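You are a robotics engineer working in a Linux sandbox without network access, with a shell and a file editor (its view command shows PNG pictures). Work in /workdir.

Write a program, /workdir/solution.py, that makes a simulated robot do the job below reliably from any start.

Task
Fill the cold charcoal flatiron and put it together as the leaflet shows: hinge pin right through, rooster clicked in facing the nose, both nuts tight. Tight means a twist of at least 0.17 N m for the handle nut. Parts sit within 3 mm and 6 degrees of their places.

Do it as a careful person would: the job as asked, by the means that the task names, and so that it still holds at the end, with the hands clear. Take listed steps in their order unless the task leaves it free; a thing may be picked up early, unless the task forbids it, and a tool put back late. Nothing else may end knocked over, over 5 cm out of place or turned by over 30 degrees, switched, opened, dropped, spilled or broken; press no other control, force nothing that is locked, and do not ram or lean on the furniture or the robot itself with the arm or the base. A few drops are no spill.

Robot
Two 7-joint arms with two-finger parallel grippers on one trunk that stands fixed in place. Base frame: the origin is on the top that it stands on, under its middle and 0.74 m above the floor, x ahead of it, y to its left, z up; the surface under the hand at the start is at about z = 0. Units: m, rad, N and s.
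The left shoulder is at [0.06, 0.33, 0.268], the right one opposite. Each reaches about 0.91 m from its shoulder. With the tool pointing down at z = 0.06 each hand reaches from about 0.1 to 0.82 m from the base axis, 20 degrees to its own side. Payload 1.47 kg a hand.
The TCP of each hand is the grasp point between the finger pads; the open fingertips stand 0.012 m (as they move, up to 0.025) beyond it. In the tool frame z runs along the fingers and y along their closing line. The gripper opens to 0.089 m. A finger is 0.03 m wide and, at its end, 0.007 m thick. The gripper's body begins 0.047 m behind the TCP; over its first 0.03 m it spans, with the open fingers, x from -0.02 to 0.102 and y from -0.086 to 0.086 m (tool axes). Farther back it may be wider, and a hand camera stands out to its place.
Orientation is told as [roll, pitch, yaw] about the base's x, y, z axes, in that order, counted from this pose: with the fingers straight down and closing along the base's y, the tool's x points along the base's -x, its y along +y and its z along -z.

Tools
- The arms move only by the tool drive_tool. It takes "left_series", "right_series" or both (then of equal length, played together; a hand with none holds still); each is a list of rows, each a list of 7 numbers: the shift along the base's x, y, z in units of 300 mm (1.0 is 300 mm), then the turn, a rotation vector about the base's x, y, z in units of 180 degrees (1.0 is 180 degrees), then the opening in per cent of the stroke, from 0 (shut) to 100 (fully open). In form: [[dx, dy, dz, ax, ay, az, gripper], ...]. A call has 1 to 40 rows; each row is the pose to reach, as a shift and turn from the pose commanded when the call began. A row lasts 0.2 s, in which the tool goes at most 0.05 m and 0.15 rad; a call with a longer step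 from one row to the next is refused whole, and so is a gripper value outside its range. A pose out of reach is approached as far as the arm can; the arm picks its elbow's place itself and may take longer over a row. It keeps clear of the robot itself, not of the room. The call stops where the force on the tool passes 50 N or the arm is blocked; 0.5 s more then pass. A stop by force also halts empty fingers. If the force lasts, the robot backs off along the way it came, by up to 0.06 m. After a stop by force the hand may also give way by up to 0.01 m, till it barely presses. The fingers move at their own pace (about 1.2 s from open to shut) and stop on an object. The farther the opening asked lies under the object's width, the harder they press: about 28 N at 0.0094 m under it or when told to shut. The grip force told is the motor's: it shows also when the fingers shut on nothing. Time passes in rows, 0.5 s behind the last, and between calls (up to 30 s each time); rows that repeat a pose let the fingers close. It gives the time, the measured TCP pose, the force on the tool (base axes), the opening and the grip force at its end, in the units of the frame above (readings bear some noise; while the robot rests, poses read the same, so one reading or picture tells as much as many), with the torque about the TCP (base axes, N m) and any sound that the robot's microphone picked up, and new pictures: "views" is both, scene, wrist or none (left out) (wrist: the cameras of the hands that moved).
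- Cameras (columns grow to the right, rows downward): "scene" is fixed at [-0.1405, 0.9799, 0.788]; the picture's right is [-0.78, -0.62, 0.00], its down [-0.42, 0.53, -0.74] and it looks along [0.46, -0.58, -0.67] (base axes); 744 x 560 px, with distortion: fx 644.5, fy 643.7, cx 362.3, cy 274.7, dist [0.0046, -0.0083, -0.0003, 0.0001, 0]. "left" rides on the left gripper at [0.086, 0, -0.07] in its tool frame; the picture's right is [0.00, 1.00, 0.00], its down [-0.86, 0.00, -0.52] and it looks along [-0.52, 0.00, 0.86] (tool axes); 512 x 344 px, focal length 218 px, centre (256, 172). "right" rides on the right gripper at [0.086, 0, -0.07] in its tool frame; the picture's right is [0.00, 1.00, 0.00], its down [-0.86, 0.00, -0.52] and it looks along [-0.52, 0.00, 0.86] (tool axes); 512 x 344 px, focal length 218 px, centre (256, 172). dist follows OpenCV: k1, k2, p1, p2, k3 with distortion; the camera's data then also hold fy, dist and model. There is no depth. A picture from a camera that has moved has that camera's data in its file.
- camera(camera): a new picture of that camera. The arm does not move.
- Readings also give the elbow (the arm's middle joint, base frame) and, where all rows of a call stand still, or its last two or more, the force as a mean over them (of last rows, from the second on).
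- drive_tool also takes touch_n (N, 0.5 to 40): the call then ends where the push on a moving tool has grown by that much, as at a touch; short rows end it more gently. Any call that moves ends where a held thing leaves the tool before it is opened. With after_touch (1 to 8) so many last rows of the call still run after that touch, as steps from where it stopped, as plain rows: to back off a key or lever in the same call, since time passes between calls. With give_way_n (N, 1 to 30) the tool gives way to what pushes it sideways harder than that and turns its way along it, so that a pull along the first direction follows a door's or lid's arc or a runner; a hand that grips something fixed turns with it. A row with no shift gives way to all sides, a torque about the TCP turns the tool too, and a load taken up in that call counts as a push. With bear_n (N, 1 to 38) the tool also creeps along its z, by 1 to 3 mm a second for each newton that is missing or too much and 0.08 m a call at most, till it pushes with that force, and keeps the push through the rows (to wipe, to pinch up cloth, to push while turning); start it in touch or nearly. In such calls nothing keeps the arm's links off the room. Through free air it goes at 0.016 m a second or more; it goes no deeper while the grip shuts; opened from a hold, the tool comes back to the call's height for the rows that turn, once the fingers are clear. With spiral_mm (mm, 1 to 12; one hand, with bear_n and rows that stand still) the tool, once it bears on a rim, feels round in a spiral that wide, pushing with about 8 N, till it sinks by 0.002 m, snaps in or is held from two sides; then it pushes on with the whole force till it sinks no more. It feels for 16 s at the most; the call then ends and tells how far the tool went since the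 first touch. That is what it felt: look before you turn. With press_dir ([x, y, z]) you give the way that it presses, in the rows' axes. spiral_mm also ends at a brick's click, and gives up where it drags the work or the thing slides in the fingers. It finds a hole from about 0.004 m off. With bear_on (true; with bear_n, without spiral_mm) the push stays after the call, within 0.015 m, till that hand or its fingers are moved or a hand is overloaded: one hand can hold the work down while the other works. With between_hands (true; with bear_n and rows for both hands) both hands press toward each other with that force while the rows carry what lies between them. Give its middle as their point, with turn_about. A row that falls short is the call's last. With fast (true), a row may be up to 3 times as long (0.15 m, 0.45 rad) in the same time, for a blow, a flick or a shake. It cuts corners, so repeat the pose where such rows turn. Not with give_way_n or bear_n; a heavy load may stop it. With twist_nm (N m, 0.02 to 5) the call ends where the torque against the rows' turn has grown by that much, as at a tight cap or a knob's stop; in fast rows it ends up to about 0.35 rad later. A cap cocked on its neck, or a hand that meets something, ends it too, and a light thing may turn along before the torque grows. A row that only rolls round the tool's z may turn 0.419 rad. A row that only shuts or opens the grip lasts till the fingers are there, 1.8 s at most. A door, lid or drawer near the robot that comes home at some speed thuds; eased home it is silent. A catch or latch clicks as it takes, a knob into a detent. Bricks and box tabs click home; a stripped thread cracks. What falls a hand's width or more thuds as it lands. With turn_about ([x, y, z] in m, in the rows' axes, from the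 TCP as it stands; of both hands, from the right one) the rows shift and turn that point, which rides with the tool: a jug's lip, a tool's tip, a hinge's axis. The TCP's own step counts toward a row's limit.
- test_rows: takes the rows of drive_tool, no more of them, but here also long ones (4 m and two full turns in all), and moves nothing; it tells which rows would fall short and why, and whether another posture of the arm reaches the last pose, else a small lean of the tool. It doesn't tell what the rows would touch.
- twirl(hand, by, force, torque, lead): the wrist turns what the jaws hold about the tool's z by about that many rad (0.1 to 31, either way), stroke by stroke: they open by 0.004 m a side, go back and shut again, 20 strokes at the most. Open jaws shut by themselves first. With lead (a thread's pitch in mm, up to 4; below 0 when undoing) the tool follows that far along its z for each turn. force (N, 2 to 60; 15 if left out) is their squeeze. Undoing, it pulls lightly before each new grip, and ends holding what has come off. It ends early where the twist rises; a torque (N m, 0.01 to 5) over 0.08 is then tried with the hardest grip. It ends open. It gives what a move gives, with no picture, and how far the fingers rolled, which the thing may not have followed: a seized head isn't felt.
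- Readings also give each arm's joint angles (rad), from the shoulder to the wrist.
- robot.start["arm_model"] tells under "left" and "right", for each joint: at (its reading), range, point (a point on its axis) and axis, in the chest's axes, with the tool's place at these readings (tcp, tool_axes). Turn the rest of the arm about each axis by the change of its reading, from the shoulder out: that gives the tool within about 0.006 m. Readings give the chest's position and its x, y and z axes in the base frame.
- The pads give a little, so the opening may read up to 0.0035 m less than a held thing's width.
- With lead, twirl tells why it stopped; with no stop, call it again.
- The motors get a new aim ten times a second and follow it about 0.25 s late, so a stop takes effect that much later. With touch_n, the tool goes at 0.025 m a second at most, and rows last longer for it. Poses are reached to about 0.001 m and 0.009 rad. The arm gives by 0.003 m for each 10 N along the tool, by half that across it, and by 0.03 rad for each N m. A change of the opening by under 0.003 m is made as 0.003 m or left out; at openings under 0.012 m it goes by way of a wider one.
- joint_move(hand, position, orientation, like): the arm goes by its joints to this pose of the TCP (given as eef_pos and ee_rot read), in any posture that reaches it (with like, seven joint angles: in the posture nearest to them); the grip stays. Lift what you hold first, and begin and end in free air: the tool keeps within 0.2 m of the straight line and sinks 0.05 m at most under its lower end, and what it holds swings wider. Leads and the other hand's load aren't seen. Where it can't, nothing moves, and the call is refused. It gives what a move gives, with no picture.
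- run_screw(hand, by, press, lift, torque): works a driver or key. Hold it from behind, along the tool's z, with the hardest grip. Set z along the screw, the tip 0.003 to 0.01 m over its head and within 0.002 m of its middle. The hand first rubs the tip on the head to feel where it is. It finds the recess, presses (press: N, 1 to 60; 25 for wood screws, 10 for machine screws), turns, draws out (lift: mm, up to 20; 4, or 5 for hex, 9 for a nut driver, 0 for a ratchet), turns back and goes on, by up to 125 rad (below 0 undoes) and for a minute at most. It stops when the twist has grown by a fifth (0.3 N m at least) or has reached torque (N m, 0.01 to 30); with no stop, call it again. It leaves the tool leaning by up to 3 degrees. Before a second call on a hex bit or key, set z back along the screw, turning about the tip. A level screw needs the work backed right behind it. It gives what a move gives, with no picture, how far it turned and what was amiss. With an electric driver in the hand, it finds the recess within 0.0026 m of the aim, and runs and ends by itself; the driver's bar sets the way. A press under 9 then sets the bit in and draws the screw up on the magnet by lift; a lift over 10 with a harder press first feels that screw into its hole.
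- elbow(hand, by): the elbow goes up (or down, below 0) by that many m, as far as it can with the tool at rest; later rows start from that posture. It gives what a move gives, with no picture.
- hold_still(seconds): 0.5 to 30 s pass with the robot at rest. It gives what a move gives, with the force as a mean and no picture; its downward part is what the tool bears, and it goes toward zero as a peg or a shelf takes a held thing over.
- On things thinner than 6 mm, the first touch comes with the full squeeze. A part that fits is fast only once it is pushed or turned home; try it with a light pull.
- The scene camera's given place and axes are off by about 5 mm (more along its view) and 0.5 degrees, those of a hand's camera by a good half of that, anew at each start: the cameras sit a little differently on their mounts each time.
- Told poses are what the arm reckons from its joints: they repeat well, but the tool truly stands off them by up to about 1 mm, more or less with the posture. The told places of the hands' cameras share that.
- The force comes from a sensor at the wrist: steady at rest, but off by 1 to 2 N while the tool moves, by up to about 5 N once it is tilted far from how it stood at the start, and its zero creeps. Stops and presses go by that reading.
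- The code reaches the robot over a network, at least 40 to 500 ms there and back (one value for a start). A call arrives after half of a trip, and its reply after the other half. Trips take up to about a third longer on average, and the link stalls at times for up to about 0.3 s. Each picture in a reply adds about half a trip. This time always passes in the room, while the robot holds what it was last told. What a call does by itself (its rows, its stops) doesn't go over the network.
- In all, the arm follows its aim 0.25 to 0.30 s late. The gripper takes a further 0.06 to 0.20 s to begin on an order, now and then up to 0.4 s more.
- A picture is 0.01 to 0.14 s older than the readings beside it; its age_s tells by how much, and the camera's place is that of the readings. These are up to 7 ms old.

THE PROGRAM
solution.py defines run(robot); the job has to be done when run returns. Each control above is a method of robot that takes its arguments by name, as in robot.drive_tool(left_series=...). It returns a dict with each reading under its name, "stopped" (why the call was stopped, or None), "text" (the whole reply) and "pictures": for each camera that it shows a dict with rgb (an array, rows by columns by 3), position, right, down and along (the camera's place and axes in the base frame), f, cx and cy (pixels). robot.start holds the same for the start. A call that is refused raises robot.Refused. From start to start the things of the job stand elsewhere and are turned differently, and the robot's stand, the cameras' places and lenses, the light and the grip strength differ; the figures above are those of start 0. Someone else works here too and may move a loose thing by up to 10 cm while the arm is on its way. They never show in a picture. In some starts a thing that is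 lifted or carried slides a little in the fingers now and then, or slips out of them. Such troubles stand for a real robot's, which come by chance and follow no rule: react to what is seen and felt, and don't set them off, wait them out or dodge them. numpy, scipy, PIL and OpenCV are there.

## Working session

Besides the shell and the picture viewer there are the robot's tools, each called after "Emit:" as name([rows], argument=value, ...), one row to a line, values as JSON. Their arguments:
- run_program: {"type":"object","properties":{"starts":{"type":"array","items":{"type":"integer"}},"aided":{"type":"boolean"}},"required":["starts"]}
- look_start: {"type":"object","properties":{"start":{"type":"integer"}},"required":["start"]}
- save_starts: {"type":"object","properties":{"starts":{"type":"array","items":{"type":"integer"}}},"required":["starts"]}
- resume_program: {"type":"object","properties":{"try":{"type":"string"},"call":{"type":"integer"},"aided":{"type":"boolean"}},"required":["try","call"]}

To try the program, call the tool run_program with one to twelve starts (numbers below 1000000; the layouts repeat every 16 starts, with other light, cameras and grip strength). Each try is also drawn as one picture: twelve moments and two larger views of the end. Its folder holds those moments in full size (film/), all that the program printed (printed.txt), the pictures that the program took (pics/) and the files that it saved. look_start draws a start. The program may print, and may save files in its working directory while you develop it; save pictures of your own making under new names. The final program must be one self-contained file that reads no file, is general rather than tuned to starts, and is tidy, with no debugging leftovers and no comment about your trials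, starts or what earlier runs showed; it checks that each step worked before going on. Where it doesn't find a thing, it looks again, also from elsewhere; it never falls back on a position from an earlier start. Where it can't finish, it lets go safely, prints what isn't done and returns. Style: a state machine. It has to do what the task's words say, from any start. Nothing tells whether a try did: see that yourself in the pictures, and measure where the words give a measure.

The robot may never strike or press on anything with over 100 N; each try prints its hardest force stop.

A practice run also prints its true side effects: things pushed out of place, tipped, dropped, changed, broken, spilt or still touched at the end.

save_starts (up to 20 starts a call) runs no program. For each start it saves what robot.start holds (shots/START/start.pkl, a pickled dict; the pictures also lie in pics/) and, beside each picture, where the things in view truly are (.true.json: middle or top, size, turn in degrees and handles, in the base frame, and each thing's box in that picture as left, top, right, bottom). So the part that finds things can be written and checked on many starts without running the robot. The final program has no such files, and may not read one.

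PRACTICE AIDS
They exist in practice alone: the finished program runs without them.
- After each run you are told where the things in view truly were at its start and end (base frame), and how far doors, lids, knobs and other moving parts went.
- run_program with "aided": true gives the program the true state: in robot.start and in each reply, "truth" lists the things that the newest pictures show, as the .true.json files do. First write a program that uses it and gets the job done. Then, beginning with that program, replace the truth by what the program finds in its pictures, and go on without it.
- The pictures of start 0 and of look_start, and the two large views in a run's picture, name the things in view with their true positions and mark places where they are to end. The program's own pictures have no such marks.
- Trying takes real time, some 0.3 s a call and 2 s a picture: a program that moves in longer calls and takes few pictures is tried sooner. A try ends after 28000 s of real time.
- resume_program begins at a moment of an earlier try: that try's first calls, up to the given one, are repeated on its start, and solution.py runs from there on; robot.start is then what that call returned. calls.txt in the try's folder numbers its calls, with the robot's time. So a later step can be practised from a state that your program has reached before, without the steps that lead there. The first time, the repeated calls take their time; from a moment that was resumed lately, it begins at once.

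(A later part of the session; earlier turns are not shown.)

View /tmp/m0.png

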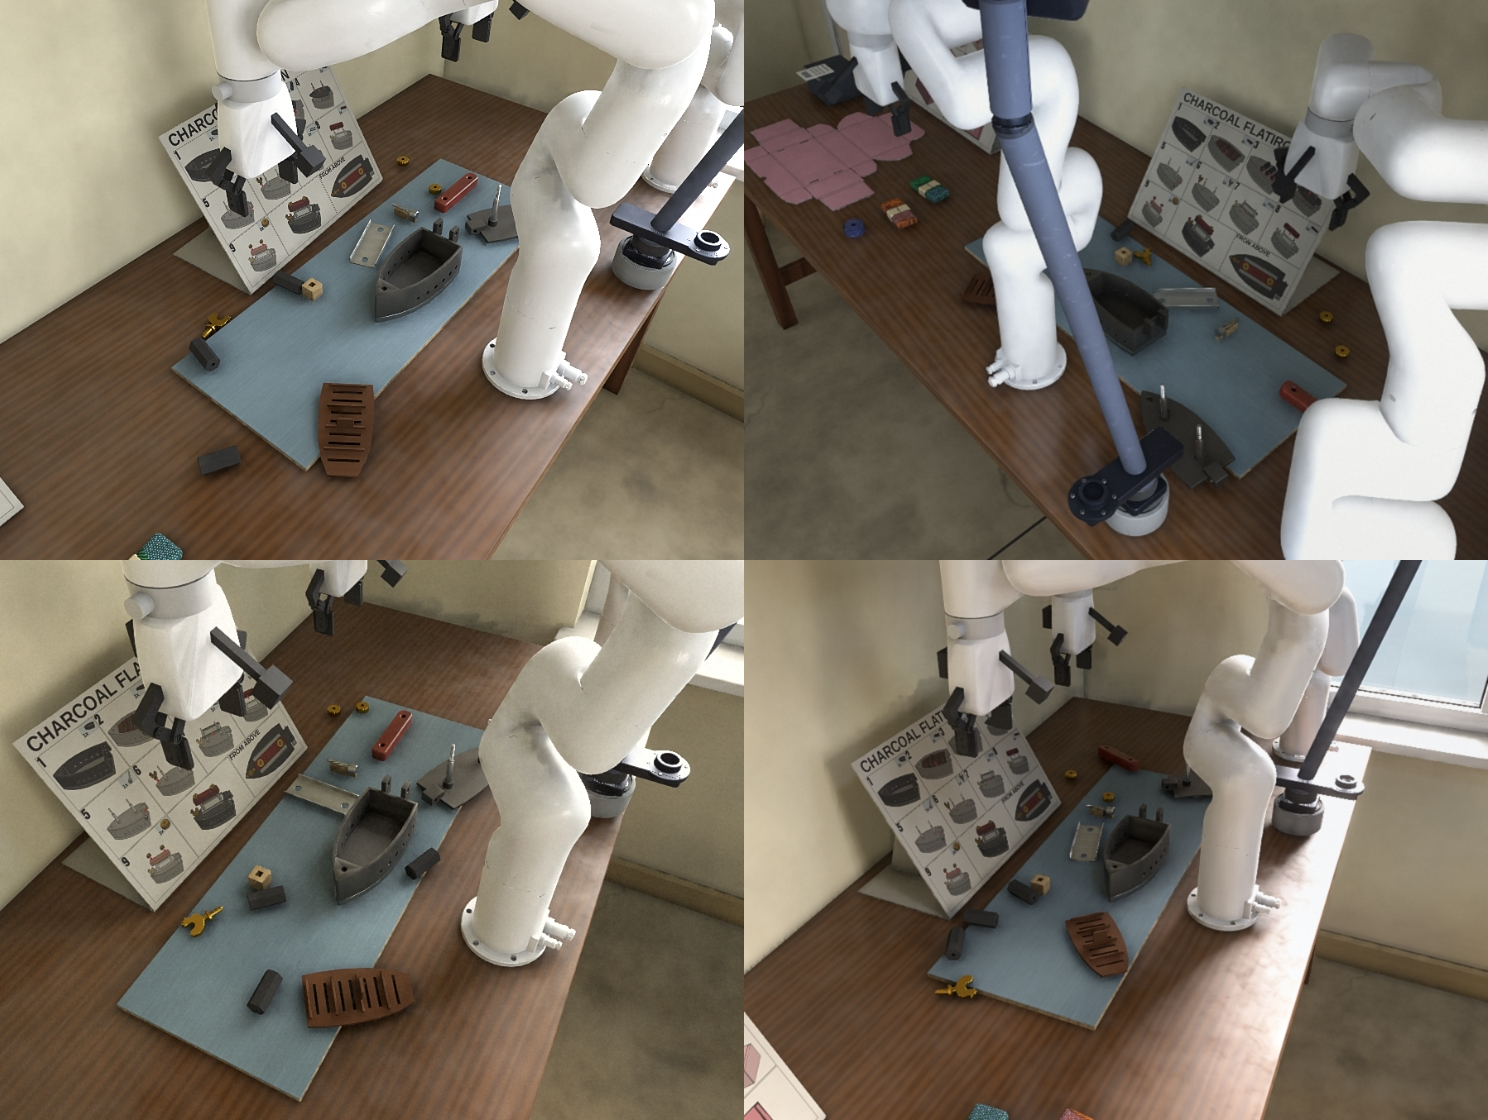

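```bash
cd /workdir; python3 -c "
import pickle,json
for i in range(6,16):
    s=pickle.load(open(f'shots/{i}/start.pkl','rb'))
    print('---',i,s['left_eef_pos'],s['right_eef_pos'],s['pictures']['scene']['position'], s['left_ee_rot'], s['right_ee_rot'])
    d={}
    for c in ['scene','left','right']:
        for t in json.load(open(f'shots/{i}/pics/000_{c}.true.json'))['things']:
            d[(t['name'],tuple(t.get('centre',[])))]=t
    for k in sorted(d):
        t=d[k]
        if 'size' not in t: print('  ??',t); continue
        print('  ',t['name'][-14:],t['centre'],t['yaw'],t['tilt'],t['foot_top_z'])
"
```

```text
--- 6 [0.0681, 0.7301, 0.2994] [0.3874, 0.0593, 0.3652] [-0.0676 -0.2269  0.9188] [0.0, 0.0, 0.0] [0.0, 0.0, 0.0]
   coal briquette [0.252, 0.655, 0.021] -105.0 0 [0.009, 0.033]
   coal briquette [0.381, 0.629, 0.021] 57.0 0 [0.009, 0.033]
   coal briquette [0.415, 0.482, 0.021] -35.0 0 [0.009, 0.033]
   coiled strap [0.01, 0.881, 0.009] 90.0 0 [0.0, 0.018]
   fire grate [0.21, 0.502, 0.027] 42.0 0 [0.009, 0.045]
   flatiron lid [0.218, -0.026, 0.061] -102.0 0 [0.009, 0.112]
   ed green pouch [0.21, 0.9, 0.009] -86.0 0 [0.0, 0.018]
   d orange pouch [0.11, 0.865, 0.009] -96.0 0 [0.0, 0.018]
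   handle nut [0.402, 0.012, 0.016] -80.0 0 [0.009, 0.023]
   handle nut [0.415, 0.067, 0.016] -108.0 0 [0.009, 0.023]
   heat shield [0.409, 0.268, 0.015] 85.0 0 [0.009, 0.02]
   hinge pin [0.372, 0.145, 0.026] -90.0 91 [0.018, 0.034]
  ?? {'name': 'pink mailer right inner wall', 'centre': [0.06, 1.006, 0.002], 'handles': [[0.06, 0.984, 0.002]], 'moves': 'turns', 'axis': [-1.0, 0.0, 0.0], 'pivot': [0.06, 1.036, 0.002], 'now': 0.0, 'shut_open': [90.0, 0.0]}
  ?? {'name': 'pink mailer right wall top', 'centre': [0.06, 1.04, 0.002], 'moves': 'turns', 'axis': [-1.0, 0.0, 0.0], 'pivot': [0.06, 1.043, 0.002], 'now': 0.0, 'shut_open': [90.0, 0.0]}
   rooster latch [0.16, 0.289, 0.017] 50.0 98 [0.004, 0.03]
   wooden handle [0.541, 0.008, 0.011] -163.0 0 [0.0, 0.022]
--- 7 [0.3649, 0.543, 0.3579] [0.5267, 0.013, 0.268] [-0.0401  0.962   0.6554] [0.0, 0.0, 0.002] [0.0, 0.002, 0.004]
   coal briquette [0.37, 0.378, 0.021] -180.0 0 [0.009, 0.033]
   coal briquette [0.455, 0.382, 0.021] 51.0 0 [0.009, 0.033]
   coal briquette [0.455, 0.614, 0.021] 114.0 0 [0.009, 0.033]
   atiron leaflet [0.61, 0.292, 0.133] -86.0 0 [0.0, 0.265]
   ron work board [0.342, 0.25, 0.017] -90.0 0 [0.0, 0.033]
   fire grate [0.279, 0.566, 0.027] 118.0 6 [0.002, 0.052]
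   flatiron body [0.292, 0.25, 0.05] -90.0 0 [0.009, 0.09]
   flatiron lid [0.272, 0.0, 0.061] -90.0 0 [0.009, 0.112]
   handle nut [0.431, -0.116, 0.016] 8.0 0 [0.009, 0.023]
   handle nut [0.53, -0.05, 0.007] -112.0 0 [0.0, 0.014]
   heat shield [0.398, 0.249, 0.015] -112.0 0 [0.009, 0.02]
   hinge pin [0.422, 0.095, 0.026] -90.0 91 [0.018, 0.034]
   rooster latch [0.397, 0.612, 0.016] -163.0 103 [0.0, 0.033]
   wooden handle [0.377, -0.025, 0.02] -90.0 0 [0.009, 0.031]
--- 8 [0.0683, 0.7303, 0.324] [0.3906, 0.029, 0.3225] [-0.0086  0.49    1.1336] [-0.002, 0.0, 0.0] [0.0, 0.0, 0.0]
   coal briquette [0.117, 0.509, 0.012] 17.0 120 [-0.006, 0.03]
   coal briquette [0.272, 0.496, 0.021] 25.0 0 [0.009, 0.033]
   coal briquette [0.332, 0.596, 0.021] -49.0 0 [0.009, 0.033]
   atiron leaflet [0.563, 0.271, 0.133] -95.0 0 [0.0, 0.265]
   coiled strap [0.01, 0.881, 0.009] 90.0 0 [0.0, 0.018]
   fire grate [0.222, 0.656, 0.023] -97.0 4 [-0.001, 0.046]
   flatiron lid [0.203, -0.026, 0.061] 25.0 0 [0.009, 0.112]
   ed green pouch [0.21, 0.9, 0.009] -86.0 0 [0.0, 0.018]
   d orange pouch [0.11, 0.865, 0.009] -96.0 0 [0.0, 0.018]
   handle nut [0.374, 0.038, 0.016] -161.0 0 [0.009, 0.023]
   handle nut [0.392, -0.005, 0.016] -90.0 0 [0.009, 0.023]
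   heat shield [0.382, 0.28, 0.015] 81.0 0 [0.009, 0.02]
   hinge pin [0.372, 0.145, 0.026] -90.0 91 [0.018, 0.034]
  ?? {'name': 'pink mailer right inner wall', 'centre': [0.06, 1.006, 0.002], 'handles': [[0.06, 0.984, 0.002]], 'moves': 'turns', 'axis': [-1.0, 0.0, 0.0], 'pivot': [0.06, 1.036, 0.002], 'now': 0.0, 'shut_open': [90.0, 0.0]}
   rooster latch [0.393, 0.435, 0.017] -172.0 98 [0.004, 0.03]
   wooden handle [0.499, -0.067, 0.011] -137.0 0 [0.0, 0.022]
--- 9 [0.0682, 0.7308, 0.3449] [0.3873, 0.0564, 0.346] [0.0376 0.6008 1.07  ] [0.0, 0.0, 0.0] [0.0, 0.0, 0.002]
   coal briquette [0.181, 0.33, 0.012] -178.0 60 [-0.006, 0.03]
   coal briquette [0.183, 0.487, 0.017] -91.0 12 [0.0, 0.035]
   coal briquette [0.463, 0.534, 0.021] 27.0 0 [0.009, 0.033]
   atiron leaflet [0.615, 0.3, 0.133] -90.0 0 [0.0, 0.265]
   coiled strap [0.061, 0.881, 0.009] 90.0 0 [0.0, 0.018]
   fire grate [0.242, 0.612, 0.024] 168.0 4 [0.0, 0.047]
   flatiron body [0.292, 0.299, 0.05] -90.0 0 [0.009, 0.09]
   flatiron lid [0.27, 0.005, 0.061] -106.0 0 [0.009, 0.112]
   ed green pouch [0.26, 0.9, 0.009] -86.0 0 [0.0, 0.018]
   d orange pouch [0.16, 0.865, 0.009] -96.0 0 [0.0, 0.018]
   handle nut [0.421, -0.024, 0.016] -166.0 0 [0.009, 0.023]
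   handle nut [0.556, 0.024, 0.007] 71.0 0 [0.0, 0.014]
   heat shield [0.443, 0.289, 0.015] -114.0 0 [0.009, 0.02]
   hinge pin [0.422, 0.145, 0.026] -90.0 91 [0.018, 0.034]
   rooster latch [0.386, 0.697, 0.01] -7.0 83 [-0.003, 0.023]
   wooden handle [0.424, -0.087, 0.016] 0.0 24 [0.0, 0.031]
--- 10 [0.0684, 0.7304, 0.3302] [0.4626, 0.0059, 0.3595] [0.026  0.2689 1.1464] [0.0, 0.0, 0.0] [0.0, 0.0, 0.0]
   coal briquette [0.099, 0.428, 0.012] -47.0 0 [0.0, 0.024]
   coal briquette [0.257, 0.582, 0.021] 154.0 0 [0.009, 0.033]
   coal briquette [0.397, 0.399, 0.021] 156.0 0 [0.009, 0.033]
   atiron leaflet [0.574, 0.308, 0.133] -90.0 0 [0.0, 0.265]
   coiled strap [0.011, 0.881, 0.009] 90.0 0 [0.0, 0.018]
   fire grate [0.158, 0.59, 0.025] 78.0 7 [0.001, 0.049]
   flatiron lid [0.182, 0.034, 0.061] -135.0 0 [0.009, 0.112]
   ed green pouch [0.21, 0.9, 0.009] -86.0 0 [0.0, 0.018]
   d orange pouch [0.11, 0.865, 0.009] -96.0 0 [0.0, 0.018]
   handle nut [0.44, 0.094, 0.011] 145.0 47 [-0.006, 0.028]
   handle nut [0.499, -0.048, 0.007] 168.0 0 [0.0, 0.014]
   heat shield [0.393, 0.255, 0.015] -74.0 0 [0.009, 0.02]
   hinge pin [0.372, 0.145, 0.026] -90.0 91 [0.018, 0.034]
  ?? {'name': 'pink mailer right inner wall', 'centre': [0.06, 1.006, 0.002], 'handles': [[0.06, 0.984, 0.002]], 'moves': 'turns', 'axis': [-1.0, 0.0, 0.0], 'pivot': [0.06, 1.036, 0.002], 'now': 0.0, 'shut_open': [90.0, 0.0]}
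   rooster latch [0.364, 0.496, 0.017] -35.0 98 [0.004, 0.03]
   wooden handle [0.327, 0.025, 0.02] -90.0 0 [0.009, 0.031]
--- 11 [0.37, 0.5231, 0.3275] [0.3892, 0.0473, 0.2898] [-0.1236  0.8364  0.7846] [0.0, 0.0, 0.0] [0.002, 0.0, -0.001]
   coal briquette [0.184, 0.367, 0.012] 9.0 60 [-0.006, 0.03]
   coal briquette [0.371, 0.599, 0.021] -147.0 0 [0.009, 0.033]
   coal briquette [0.441, 0.605, 0.021] 176.0 0 [0.009, 0.033]
   atiron leaflet [0.615, 0.25, 0.133] -90.0 0 [0.0, 0.265]
   ron work board [0.342, 0.25, 0.017] -90.0 0 [0.0, 0.033]
   fire grate [0.234, 0.567, 0.027] -107.0 9 [-0.001, 0.054]
   flatiron body [0.292, 0.25, 0.05] -90.0 0 [0.009, 0.09]
   flatiron lid [0.247, -0.002, 0.061] 104.0 0 [0.009, 0.112]
   handle nut [0.473, -0.072, 0.016] -172.0 0 [0.009, 0.023]
   handle nut [0.508, -0.019, 0.007] 162.0 0 [0.0, 0.014]
   heat shield [0.444, 0.193, 0.015] 138.0 0 [0.009, 0.02]
   hinge pin [0.422, 0.095, 0.026] -90.0 91 [0.018, 0.034]
   rooster latch [0.4, 0.486, 0.017] 150.0 98 [0.004, 0.03]
   wooden handle [0.362, -0.107, 0.02] -77.0 0 [0.009, 0.031]
--- 12 [0.0676, 0.7306, 0.3666] [0.4613, 0.0313, 0.3253] [-0.1555  1.1853  0.3831] [0.001, 0.0, 0.0] [-0.002, 0.0, 0.0]
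   coal briquette [0.056, 0.422, 0.012] -2.0 0 [0.0, 0.024]
   coal briquette [0.135, 0.51, 0.018] -94.0 12 [0.0, 0.035]
   coal briquette [0.343, 0.521, 0.021] -13.0 0 [0.009, 0.033]
   atiron leaflet [0.559, 0.351, 0.133] -90.0 0 [0.0, 0.265]
   coiled strap [0.011, 0.881, 0.009] 90.0 0 [0.0, 0.018]
   fire grate [0.222, 0.534, 0.027] -90.0 0 [0.009, 0.045]
   flatiron lid [0.19, 0.006, 0.061] -4.0 0 [0.009, 0.112]
   ed green pouch [0.21, 0.9, 0.009] -86.0 0 [0.0, 0.018]
   d orange pouch [0.11, 0.865, 0.009] -96.0 0 [0.0, 0.018]
   handle nut [0.454, -0.106, 0.007] -137.0 0 [0.0, 0.014]
   handle nut [0.53, 0.031, 0.007] 149.0 0 [0.0, 0.014]
   heat shield [0.357, 0.24, 0.015] -108.0 0 [0.009, 0.02]
   hinge pin [0.372, 0.145, 0.026] -90.0 91 [0.018, 0.034]
   rooster latch [0.317, 0.686, 0.011] -5.0 79 [-0.004, 0.026]
   wooden handle [0.374, 0.041, 0.02] 51.0 0 [0.009, 0.031]
--- 13 [0.068, 0.73, 0.3062] [0.5026, 0.027, 0.2851] [-0.195  -0.2986  0.7288] [-0.004, 0.0, 0.002] [0.0, 0.0, 0.0]
   coal briquette [0.124, 0.452, 0.012] -34.0 60 [-0.006, 0.03]
   coal briquette [0.35, 0.681, 0.019] 45.0 21 [-0.002, 0.041]
   coal briquette [0.422, 0.577, 0.021] 160.0 0 [0.009, 0.033]
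   atiron leaflet [0.578, 0.307, 0.133] -89.0 0 [0.0, 0.265]
   coiled strap [0.01, 0.881, 0.009] 90.0 0 [0.0, 0.018]
   fire grate [0.255, 0.539, 0.027] -173.0 0 [0.009, 0.045]
   flatiron lid [0.189, -0.007, 0.061] 77.0 0 [0.009, 0.112]
   ed green pouch [0.21, 0.9, 0.009] -86.0 0 [0.0, 0.018]
   d orange pouch [0.11, 0.865, 0.009] -96.0 0 [0.0, 0.018]
   handle nut [0.412, 0.002, 0.016] -78.0 0 [0.009, 0.023]
   handle nut [0.481, 0.011, 0.007] 97.0 0 [0.0, 0.014]
   heat shield [0.378, 0.239, 0.015] 13.0 0 [0.009, 0.02]
   hinge pin [0.372, 0.145, 0.026] -90.0 91 [0.018, 0.034]
  ?? {'name': 'pink mailer right inner wall', 'centre': [0.06, 1.006, 0.002], 'handles': [[0.06, 0.984, 0.002]], 'moves': 'turns', 'axis': [-1.0, 0.0, 0.0], 'pivot': [0.06, 1.036, 0.002], 'now': 0.0, 'shut_open': [90.0, 0.0]}
   rooster latch [0.441, 0.472, 0.011] -119.0 78 [-0.006, 0.028]
   wooden handle [0.349, -0.068, 0.02] 159.0 0 [0.009, 0.031]
--- 14 [0.1856, 0.7102, 0.312] [0.3883, 0.0486, 0.3081] [-0.1621 -0.1735  0.8508] [0.0, 0.0, 0.002] [0.0, 0.0, 0.002]
   coal briquette [0.166, 0.184, 0.012] 23.0 180 [0.0, 0.024]
   coal briquette [0.343, 0.614, 0.021] -37.0 0 [0.009, 0.033]
   coal briquette [0.431, 0.651, 0.012] -114.0 60 [-0.006, 0.03]
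   atiron leaflet [0.605, 0.222, 0.133] -90.0 0 [0.0, 0.265]
   coiled strap [0.06, 0.831, 0.009] 90.0 0 [0.0, 0.018]
   fire grate [0.31, 0.434, 0.027] 0.0 0 [0.009, 0.045]
   flatiron body [0.292, 0.25, 0.05] -90.0 0 [0.009, 0.09]
   flatiron lid [0.243, 0.007, 0.061] -90.0 0 [0.009, 0.112]
   ed green pouch [0.26, 0.85, 0.009] -86.0 0 [0.0, 0.018]
   d orange pouch [0.16, 0.815, 0.009] -96.0 0 [0.0, 0.018]
   handle nut [0.531, -0.094, 0.007] 25.0 0 [0.0, 0.014]
   handle nut [0.59, -0.048, 0.007] -86.0 0 [0.0, 0.014]
   heat shield [0.419, 0.187, 0.015] -145.0 0 [0.009, 0.02]
   hinge pin [0.422, 0.095, 0.026] -90.0 91 [0.018, 0.034]
   rooster latch [0.368, 0.514, 0.017] 28.0 98 [0.004, 0.03]
   wooden handle [0.372, -0.072, 0.02] 79.0 0 [0.009, 0.031]
--- 15 [0.3646, 0.2847, 0.3158] [0.4945, -0.0223, 0.3614] [-0.4488  1.5848  0.4648] [0.0, -0.002, -0.002] [0.0, 0.0, 0.001]
   coal briquette [0.187, 0.295, 0.018] -104.0 13 [0.0, 0.036]
   coal briquette [0.458, 0.2, 0.021] -11.0 0 [0.009, 0.033]
   coal briquette [0.463, 0.275, 0.021] 67.0 0 [0.009, 0.033]
   atiron leaflet [0.626, 0.041, 0.133] -89.0 0 [0.0, 0.265]
   ron work board [0.342, 0.05, 0.017] -90.0 0 [0.0, 0.033]
   fire grate [0.317, 0.222, 0.027] 2.0 0 [0.009, 0.045]
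   flatiron body [0.292, 0.05, 0.05] -90.0 0 [0.009, 0.09]
   flatiron lid [0.151, -0.068, 0.052] -86.0 0 [0.0, 0.103]
   handle nut [0.457, -0.149, 0.016] 26.0 0 [0.009, 0.023]
   handle nut [0.491, -0.226, 0.011] 41.0 46 [-0.005, 0.028]
   heat shield [0.427, 0.05, 0.015] -90.0 0 [0.009, 0.02]
   hinge pin [0.422, -0.105, 0.026] -90.0 91 [0.018, 0.034]
   rooster latch [0.393, 0.453, 0.008] -94.0 98 [-0.005, 0.021]
   wooden handle [0.595, -0.291, 0.011] -16.0 0 [0.0, 0.022]
```

View /tmp/m1.png

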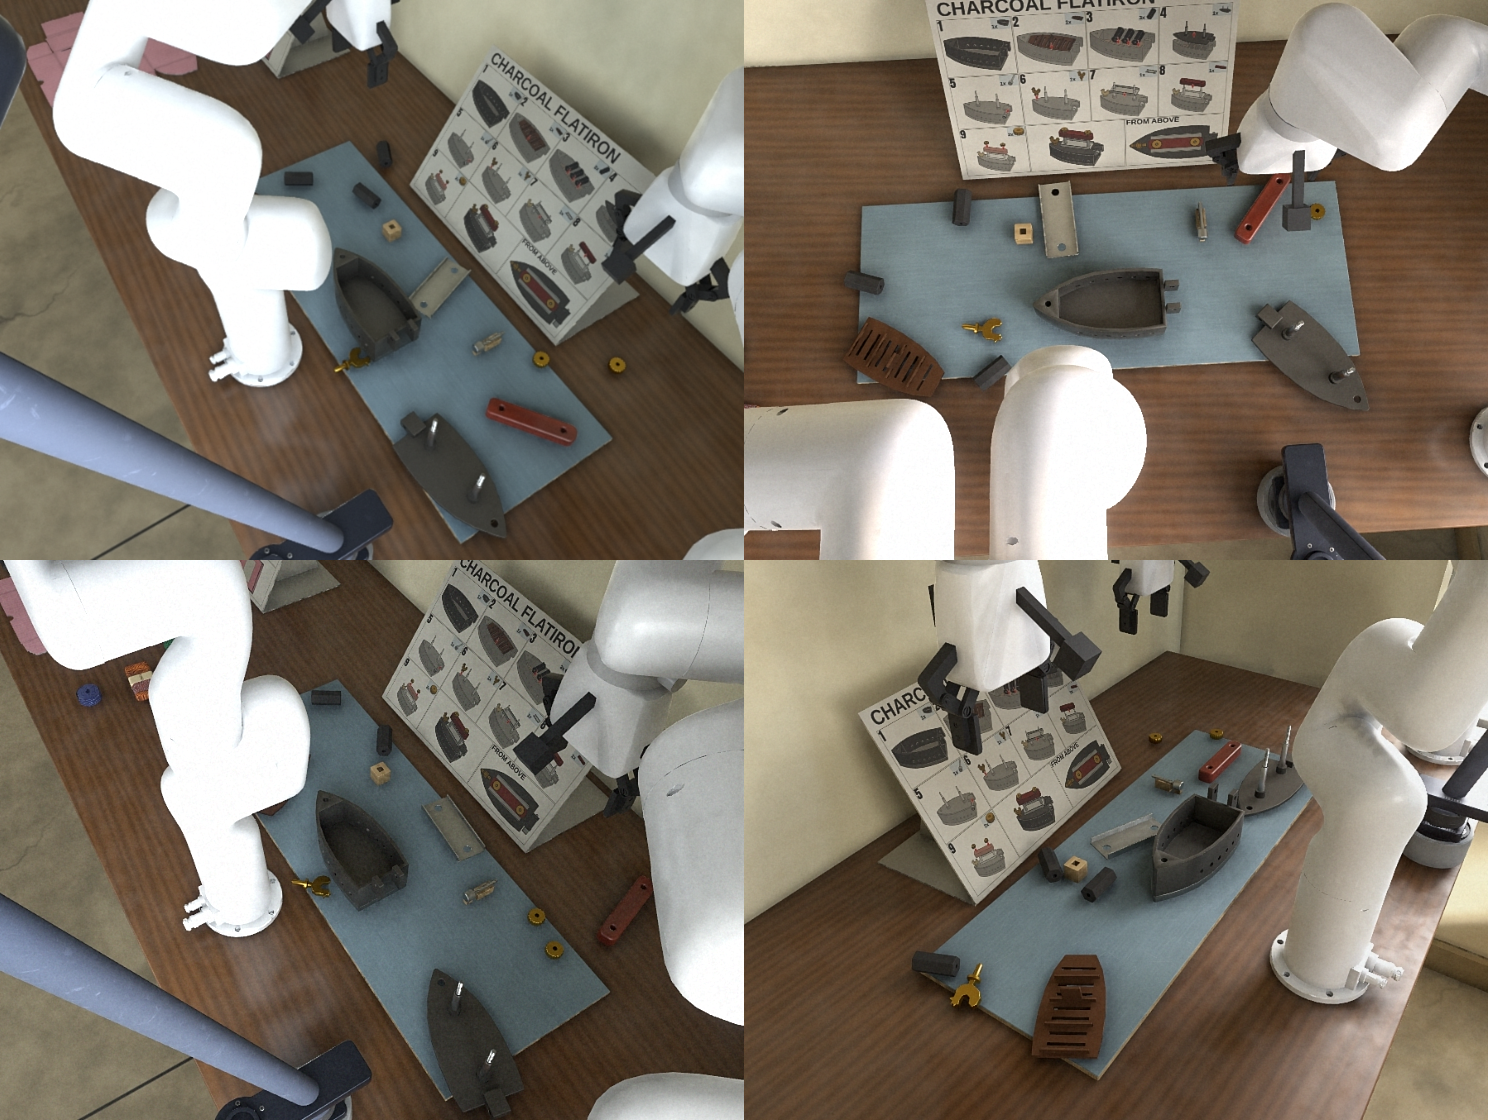

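Emit:
look_start(start=4)

```text
time: 0.0
left_eef_pos: [0.3459, 0.5001, 0.3425]
left_ee_rot: [0.002, -0.002, 0.002]
left_force: [0.0, 0.0, 0.0]
left_ft_torque: [0.0, 0.0, 0.0]
left_grip_width: 0.0888
left_grip_force: 0.1
left_joint angles: [-0.948, -0.525, 0.305, 2.175, 0.152, 1.47, 2.447]
left_elbow: [0.0118, 0.2371, 0.547]
right_eef_pos: [0.4625, 0.016, 0.2896]
right_ee_rot: [0.0, 0.0, 0.0]
right_force: [0.0, 0.0, 0.0]
right_ft_torque: [0.0, 0.0, 0.0]
right_grip_width: 0.0888
right_grip_force: 0.0
right_joint angles: [0.564, 0.182, 0.164, 1.644, -0.031, 1.319, -2.41]
right_elbow: [0.143, -0.267, 0.5469]
chest position: [-0.0, -0.0, 0.2681]
chest axes: [[1.0, 0.0, 0.0], [0.0, 1.0, 0.0], [0.0, 0.0, 1.0]]
pictures: runs/002_start4/pics/000_scene.png, runs/002_start4/pics/000_right.png, runs/002_start4/pics/000_left.png
```

View /workdir/runs/002_start4/pics/000_scene.png

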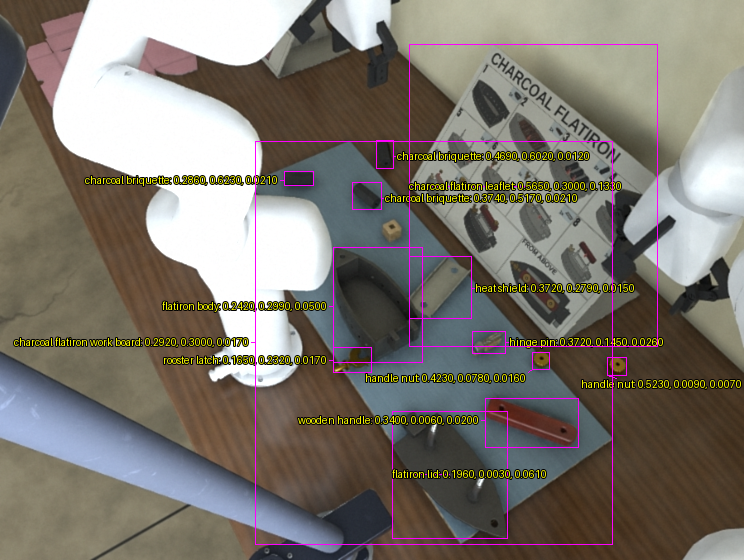

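```bash
cd /workdir; python3 -c "
from PIL import Image
for k in range(2,4):
  W=Image.new('RGB',(744*2,560*2))
  for i in range(4):
    W.paste(Image.open(f'shots/{k*4+i}/pics/000_scene.png'),((i%2)*744,(i//2)*560))
  W.save(f'/tmp/m{k}.png')
Image.open('shots/5/pics/000_scene.png').crop((170,0,510,190)).resize((1360,760),Image.LANCZOS).save('/tmp/a.png')
"
```

```text
(no output)
```

View /tmp/m3.png

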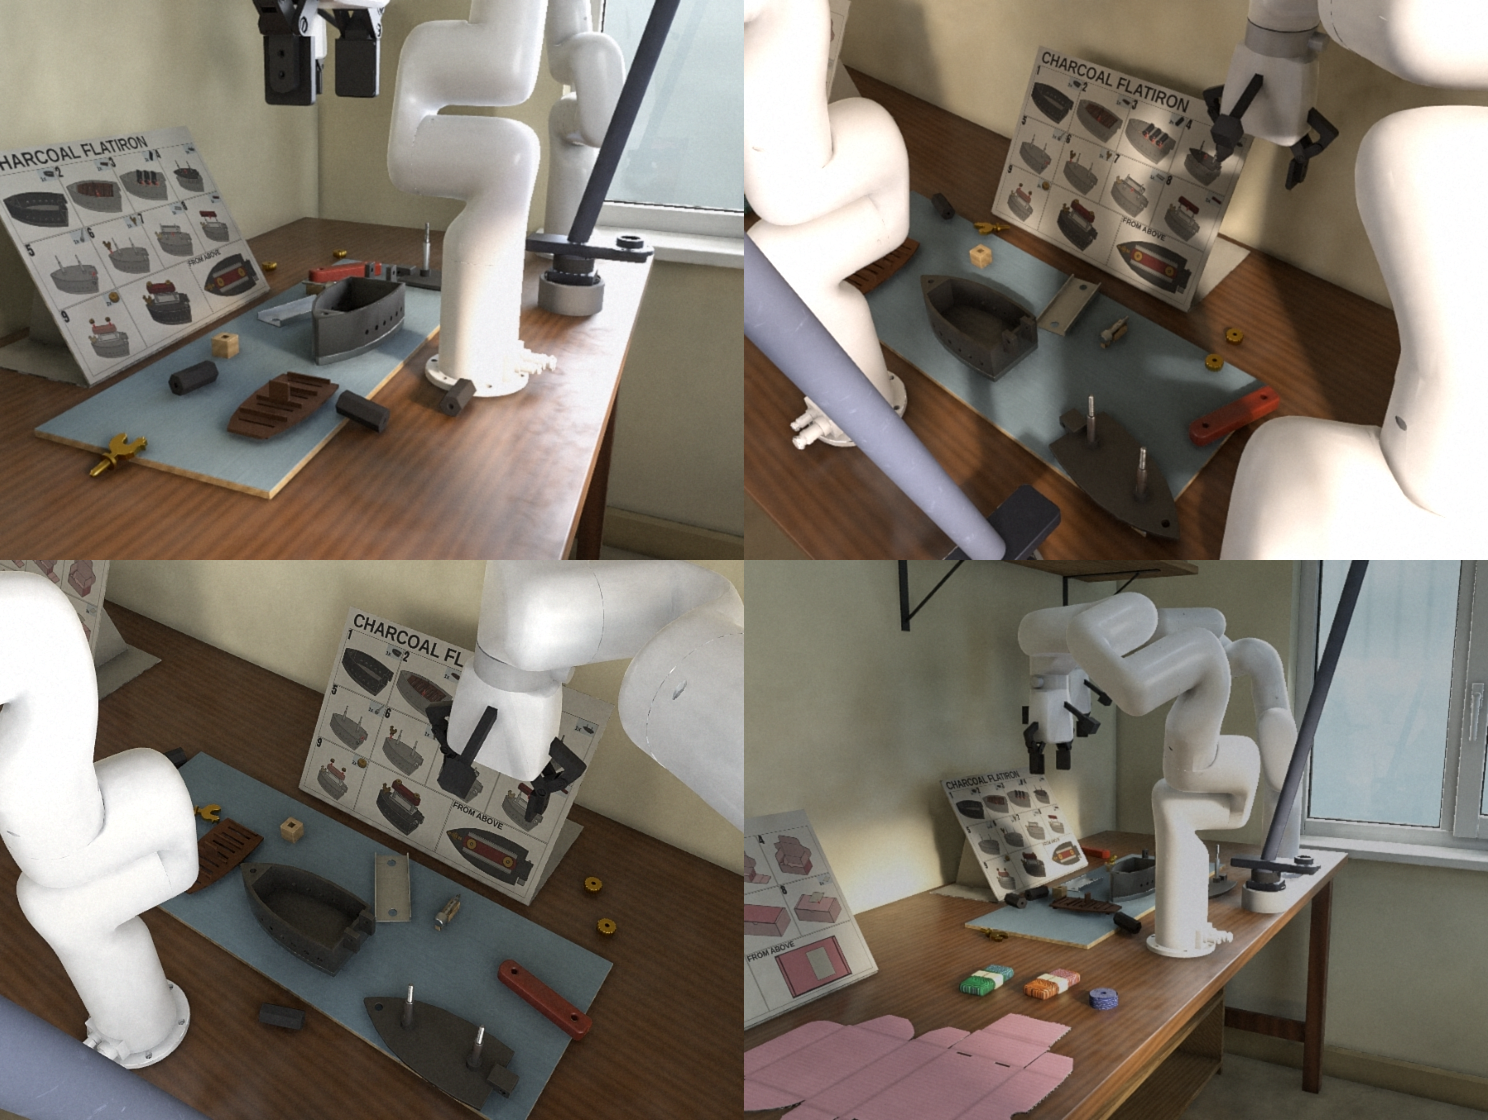

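View /tmp/a.png

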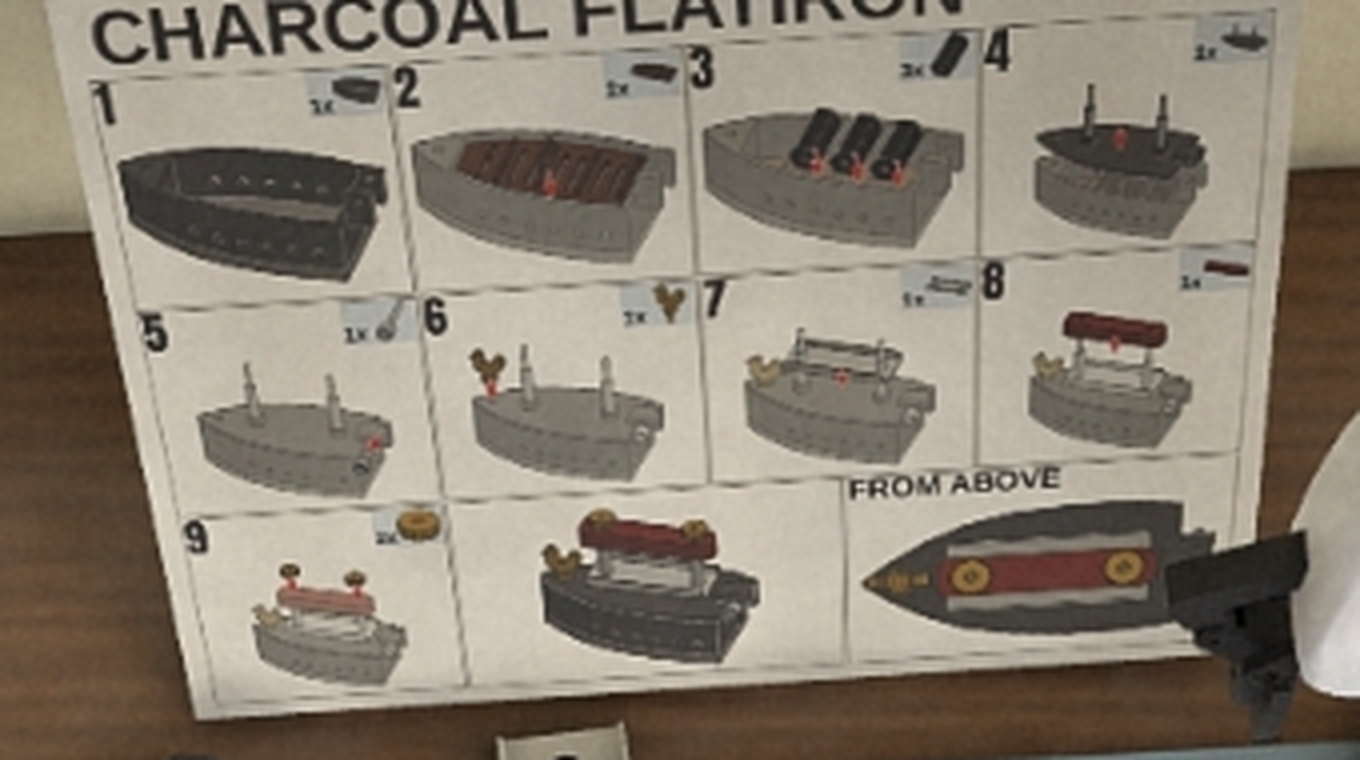

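```bash
mkdir -p /workdir/dev; cd /workdir; cat > dev/xlib.py <<'EOF'
import numpy as np, pickle, os, time, json
from scipy.spatial.transform import Rotation as Rot
R0=np.diag([-1.,1,-1])
def rpy(r,p,y): return Rot.from_euler('xyz',[r,p,y]).as_matrix()@R0
def Rz(a): return Rot.from_rotvec([0,0,a]).as_matrix()
def Ry(a): return Rot.from_rotvec([0,a,0]).as_matrix()
def Rx(a): return Rot.from_rotvec([a,0,0]).as_matrix()
D=np.pi/180
CAM_T=np.array([0.0855,0,-0.07]); CAM_A=np.array([-0.5168,0,0.8561])
class X:
    def __init__(s,robot):
        s.r=robot; s.last=robot.start
        s.cmd={h:s.meas(h) for h in('left','right')}
        s.g={h:min(100,s.last[h+'_grip_width']/0.00089) if s.last[h+'_grip_force']<3 else 0 for h in('left','right')}
        s.n=0
    def meas(s,h): return np.array(s.last[h+'_eef_pos']),rpy(*s.last[h+'_ee_rot'])
    def rows(s,h,p,R,g,step=0.045,rstep=0.14,hold=0):
        p0,Ra=s.cmd[h]
        rv=Rot.from_matrix(R@Ra.T).as_rotvec(); d=np.array(p)-p0
        n=max(1,int(np.ceil(max(np.linalg.norm(d)/step,np.linalg.norm(rv)/rstep))))
        rows=[[*map(float,d*i/n/0.3),*map(float,rv*i/n/np.pi),float(g)] for i in range(1,n+1)]
        return rows+[rows[-1]]*hold
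    def go(s,h,p=None,R=None,g=None,step=0.045,rstep=0.14,hold=0,**kw):
        if p is None:p=s.cmd[h][0]
        if R is None:R=s.cmd[h][1]
        if g is None:g=s.g[h]
        s.g[h]=g
        s.last=s.r.drive_tool(**{h+'_series':s.rows(h,p,R,g,step,rstep,hold)},**kw)
        s.cmd[h]=(np.array(p,float),R)
        m=s.meas(h)
        if s.last['stopped'] or np.linalg.norm(m[0]-p)>0.003:
            print('STOP',s.last['stopped'],np.round(m[0]-p,4)); s.cmd[h]=m
        return s.last
    def pic(s,h,name=None):
        r=s.r.camera(camera=h); s.n+=1
        pickle.dump(r,open(f'x_{s.n:03d}_{name or h}.pkl','wb'))
        return r
    def campose(s,target,dist,yaw,tilt):
        """camera looks at target from dist; tilt = view angle from vertical"""
        R=Rz(yaw)@Ry(-(tilt-31.1*D))@R0
        c=np.array(target)-R@CAM_A*dist
        return c-R@CAM_T,R
EOF
cat > dev/e1.py <<'EOF'
def run(robot):
    x=X(robot)
    print(os.getcwd(), os.listdir('.'), os.path.exists('/workdir/dev/xlib.py'), os.cpu_count())
    print(robot.start.get('truth'))
    t=time.time()
    # leaflet
    for (y,zz) in [(0.42,0.21),(0.22,0.21),(0.22,0.13),(0.42,0.13),(0.42,0.08),(0.22,0.08)]:
        tg=[0.522+zz*0.51,y,zz]
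        p,R=x.campose(tg,0.17,0,55*D)
        r=x.go('left',p,R)
        print(time.time()-t)
        r=x.pic('left')
        print(time.time()-t)
    print(r['text']); print(r.keys()); print(x.last['text'])
    print(robot.test_rows(left_series=[[ -1.2,0.6,0,0,0,0,100]]))
EOF
cat dev/xlib.py dev/e1.py > solution.py
```

```text
(no output)
```

Emit:
run_program(starts=[2], aided=true)

```text
start 2: the program ran to its end; ended at 10 s after 13 calls; force stops 0; side effects: none; picture: runs/003_start2/film.png
truly, at the start (base frame, m): fire grate middle [0.199, 0.522, 0.023], turned 36.0 degrees; charcoal briquette middle [0.389, 0.446, 0.021], turned -46.0 degrees; charcoal briquette middle [0.31, 0.577, 0.021], turned -176.0 degrees; charcoal briquette middle [0.208, 0.285, 0.021], turned -21.0 degrees; flatiron lid middle [0.218, 0.058, 0.061], turned 69.0 degrees; hinge pin middle [0.422, 0.145, 0.026], turned -90.0 degrees; heat shield middle [0.423, 0.218, 0.015], turned 179.0 degrees; wooden handle middle [0.377, 0.025, 0.02], turned -90.0 degrees; rooster latch middle [0.452, 0.516, 0.017], turned 151.0 degrees; handle nut middle [0.516, -0.004, 0.007], turned -73.0 degrees; handle nut middle [0.465, -0.026, 0.016], turned -95.0 degrees; charcoal flatiron leaflet middle [0.618, 0.316, 0.133], turned -93.0 degrees; charcoal flatiron work board middle [0.342, 0.3, 0.017], turned -90.0 degrees; flatiron body middle [0.292, 0.299, 0.05], turned -90.0 degrees
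truly, at the end (base frame, m): fire grate middle [0.199, 0.522, 0.023], turned 36.0 degrees; charcoal briquette middle [0.389, 0.446, 0.021], turned -46.0 degrees; charcoal briquette middle [0.31, 0.577, 0.021], turned -176.0 degrees; charcoal briquette middle [0.208, 0.285, 0.021], turned -21.0 degrees; flatiron lid middle [0.218, 0.058, 0.061], turned 69.0 degrees; hinge pin middle [0.422, 0.145, 0.026], turned -90.0 degrees; heat shield middle [0.423, 0.218, 0.015], turned 179.0 degrees; wooden handle middle [0.377, 0.025, 0.02], turned -90.0 degrees; rooster latch middle [0.452, 0.516, 0.017], turned 151.0 degrees; handle nut middle [0.516, -0.004, 0.007], turned -73.0 degrees; handle nut middle [0.465, -0.026, 0.016], turned -95.0 degrees; charcoal flatiron leaflet middle [0.618, 0.316, 0.133], turned -93.0 degrees; charcoal flatiron work board middle [0.342, 0.3, 0.017], turned -90.0 degrees; flatiron body middle [0.292, 0.299, 0.05], turned -90.0 degrees
 robot's body; short by 0.224 m and 0.0 rad; no clear posture reaches the last pose from here; it does with the tool turned by [-0.175, 0.192, -0.07] rad about the base axes)", 'left hand would fall short': "row 1 (row 1: the arm would meet the robot's body; short by 0.224 m and 0.0 rad; no clear posture reaches the last pose from here; it does with the tool turned by [-0.175, 0.192, -0.07] rad about the base axes)", 'truth': [{'name': 'fire grate', 'centre': [0.199, 0.522, 0.023], 'size': [0.144, 0.08, 0.036], 'yaw': 36.0, 'tilt': 4, 'foot_top_z': [-0.001, 0.046]}, {'name': 'charcoal briquette', 'centre': [0.389, 0.446, 0.021], 'size': [0.028, 0.054, 0.024], 'yaw': -46.0, 'tilt': 0, 'foot_top_z': [0.009, 0.033]}, {'name': 'charcoal briquette', 'centre': [0.31, 0.577, 0.021], 'size': [0.028, 0.054, 0.024], 'yaw':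 -176.0, 'tilt': 0, 'foot_top_z': [0.009, 0.033]}, {'name': 'charcoal briquette', 'centre': [0.208, 0.285, 0.021], 'size': [0.028, 0.054, 0.024], 'yaw': -21.0, 'tilt': 0, 'foot_top_z': [0.009, 0.033]}, {'name': 'flatiron lid', 'centre': [0.218, 0.058, 0.061], 'size': [0.21, 0.094, 0.103], 'yaw': 69.0, 'tilt': 0, 'foot_top_z': [0.009, 0.112]}, {'name': 'hinge pin', 'centre': [0.422, 0.145, 0.026], 'size': [0.015, 0.015, 0.06], 'yaw': -90.0, 'tilt': 91, 'foot_top_z': [0.018, 0.034]}, {'name': 'heat shield', 'centre': [0.423, 0.218, 0.015], 'size': [0.122, 0.05, 0.011], 'yaw': 179.0, 'tilt': 0, 'foot_top_z': [0.009, 0.02]}, {'name': 'wooden handle', 'centre': [0.377, 0.025, 0.02], 'size': [0.132, 0.028, 0.022], 'yaw': -90.0, 'tilt': 0, 'foot_top_z': [0.009, 0.031]}, {'name': 'rooster latch', 'centre': [0.452, 0.516, 0.017], 'size': [0.037, 0.018, 0.06], 'yaw': 151.0, 'tilt': 98, 'foot_top_z': [0.004, 0.03]}, {'name': 'handle nut', 'centre': [0.516, -0.004, 0.007], 'size': [0.025, 0.025, 0.014], 'yaw': -73.0, 'tilt': 0, 'foot_top_z': [0.0, 0.014]}, {'name': 'handle nut', 'centre': [0.465, -0.026, 0.016], 'size': [0.025, 0.025, 0.014], 'yaw': -95.0, 'tilt': 0, 'foot_top_z': [0.009, 0.023]}, {'name': 'charcoal flatiron leaflet', 'centre': [0.618, 0.316, 0.133], 'size': [0.42, 0.193, 0.265], 'yaw': -93.0, 'tilt': 0, 'foot_top_z': [0.0, 0.265]}, {'name': 'charcoal flatiron work board', 'centre': [0.342, 0.3, 0.017], 'size': [0.75, 0.28, 0.033], 'yaw': -90.0, 'tilt': 0, 'foot_top_z': [0.0, 0.033]}, {'name': 'flatiron body', 'centre': [0.292, 0.299, 0.05], 'size': [0.211, 0.094, 0.081], 'yaw': -90.0, 'tilt': 0, 'foot_top_z': [0.009, 0.09]}], 'pictures': {}}
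```

```bash
cd /workdir; ls -R runs/003_start2; cut -c1-400 runs/003_start2/printed.txt; cat runs/003_start2/calls.txt | cut -c1-200
```

```text
runs/003_start2:
calls.txt
film
film.png
pics
printed.txt
solution.py
x_001_left.pkl
x_002_left.pkl
x_003_left.pkl
x_004_left.pkl
x_005_left.pkl
x_006_left.pkl

runs/003_start2/film:
00_0s.png
01_0s.png
02_5s.png
03_5s.png
04_5s.png
05_5s.png
06_10s.png
07_10s.png
08_10s.png
09_10s.png
10_10s.png
11_10s.png

runs/003_start2/pics:
000_left.json
000_left.png
000_right.json
000_right.png
000_scene.json
000_scene.png
002_left.json
002_left.png
004_left.json
004_left.png
007_left.json
007_left.png
009_left.json
009_left.png
011_left.json
011_left.png
013_left.json
013_left.png
/workdir/runs/003_start2 ['.link', 'solution.py', 'printed.txt', 'pics'] True 2
[{'name': 'fire grate', 'centre': [0.199, 0.522, 0.023], 'size': [0.144, 0.08, 0.036], 'yaw': 36.0, 'tilt': 4, 'foot_top_z': [-0.001, 0.046]}, {'name': 'charcoal briquette', 'centre': [0.389, 0.446, 0.021], 'size': [0.028, 0.054, 0.024], 'yaw': -46.0, 'tilt': 0, 'foot_top_z': [0.009, 0.033]}, {'name': 'charcoal briquette', 'centre': [0.31, 0.577, 0.021], 'size': [0.028, 0.054, 0.024], 'yaw': -176.
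0.7701265811920166
1.105093002319336
2.086540460586548
2.4132440090179443
3.0157289505004883
3.795462131500244
4.724536418914795
5.04833984375
5.612783193588257
5.91252064704895
6.7306976318359375
7.094662189483643
taken
dict_keys(['stopped', 'text', 'taken', 'truth', 'pictures'])
time: 10.0
left_eef_pos: [0.5297, 0.2192, 0.1473]
left_ee_rot: [0.002, -0.414, 0.001]
left_force: [0.5, 0.4, 0.5]
left_ft_torque: [-0.06, 0.1, -0.03]
left_grip_width: 0.0889
left_grip_force: 0.0
left_joint angles: [-1.239, -0.492, 1.541, 2.44, 0.862, 0.443, 2.8]
left_elbow: [0.065, 0.1828, 0.5271]
right_eef_pos: [0.4573, 0.0691, 0.2718]
right_ee_rot: [0.002, 0.0, 0.0]
right_force: [0.0, -0.1, -0.1]
right_ft_torque: [0.02, 0.0, 0.0]
right_grip_width: 0.0889
right_grip_force: 0.1
right_joint angles: [0.719, 0.3, 0.082, 1.534, -0.024, 1.309, -2.337]
right_elbow: [0.1598, -0.2371, 0.5329]
left joints allow a turn about the tool's z of: [6.283, -0.524]
chest position: [-0.0, 0.0, 0.2679]
chest axes: [[1.0, 0.0, 0.0], [0.0, 1.0, 0.0], [0.0, 0.0, 1.0]]
{'stopped': None, 'text': "left hand would fall short: row 1 (row 1: the arm would meet the robot's body; short by 0.224 m and 0.0 rad; no clear posture reaches the last pose from here; it does with the tool turned by [-0.175, 0.192, -0.07] rad about the base axes)", 'left hand would fall short': "row 1 (row 1: the arm would meet the robot's body; short by 0.224 m and 0.0 rad; no clear posture rea
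1 1.6 s drive_tool
2 1.8 s camera
3 3.8 s drive_tool
4 3.9 s camera
5 5.1 s drive_tool
6 5.2 s camera
7 6.9 s drive_tool
8 7.0 s camera
9 8.1 s drive_tool
10 8.3 s camera
11 10.0 s drive_tool
12 10.1 s camera
13 10.3 s test_rows
```

```bash
cd /workdir; cat > dev/mont.py <<'EOF'
#!/usr/bin/env python3
"""mont.py [-c cols] [-s scale] [-r] [-b l,t,r,b] [-g gamma] files -> /tmp/a.png"""
import sys,argparse,os,numpy as np
from PIL import Image,ImageDraw
p=argparse.ArgumentParser();p.add_argument('-c',type=int,default=3);p.add_argument('-s',type=float,default=1);p.add_argument('-r',action='store_true');p.add_argument('-b');p.add_argument('-g',type=float,default=1);p.add_argument('-o',default='/tmp/a.png');p.add_argument('f',nargs='+')
a=p.parse_args();ims=[]
for f in a.f:
    im=Image.open(f).convert('RGB')
    if a.b: im=im.crop(tuple(map(int,a.b.split(','))))
    if a.r: im=im.rotate(180)
    if a.g!=1: im=Image.fromarray((255*(np.array(im)/255)**a.g).astype('uint8'))
    im=im.resize((int(im.width*a.s),int(im.height*a.s)),Image.BICUBIC)
    ImageDraw.Draw(im).text((3,3),os.path.basename(f),fill=(255,255,0));ims.append(im)
w=max(i.width for i in ims);h=max(i.height for i in ims);c=min(a.c,len(ims))
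W=Image.new('RGB',(w*c,h*((len(ims)+c-1)//c)))
for i,im in enumerate(ims):W.paste(im,((i%c)*w,(i//c)*h))
W.save(a.o)
EOF
chmod +x dev/mont.py; P=runs/003_start2/pics; dev/mont.py -c 2 -s 2.2 -r -b 80,60,432,280 $P/002*.png $P/004*.png $P/009*.png $P/007*.png $P/011*.png $P/013*.png
```

```text
(no output)
```

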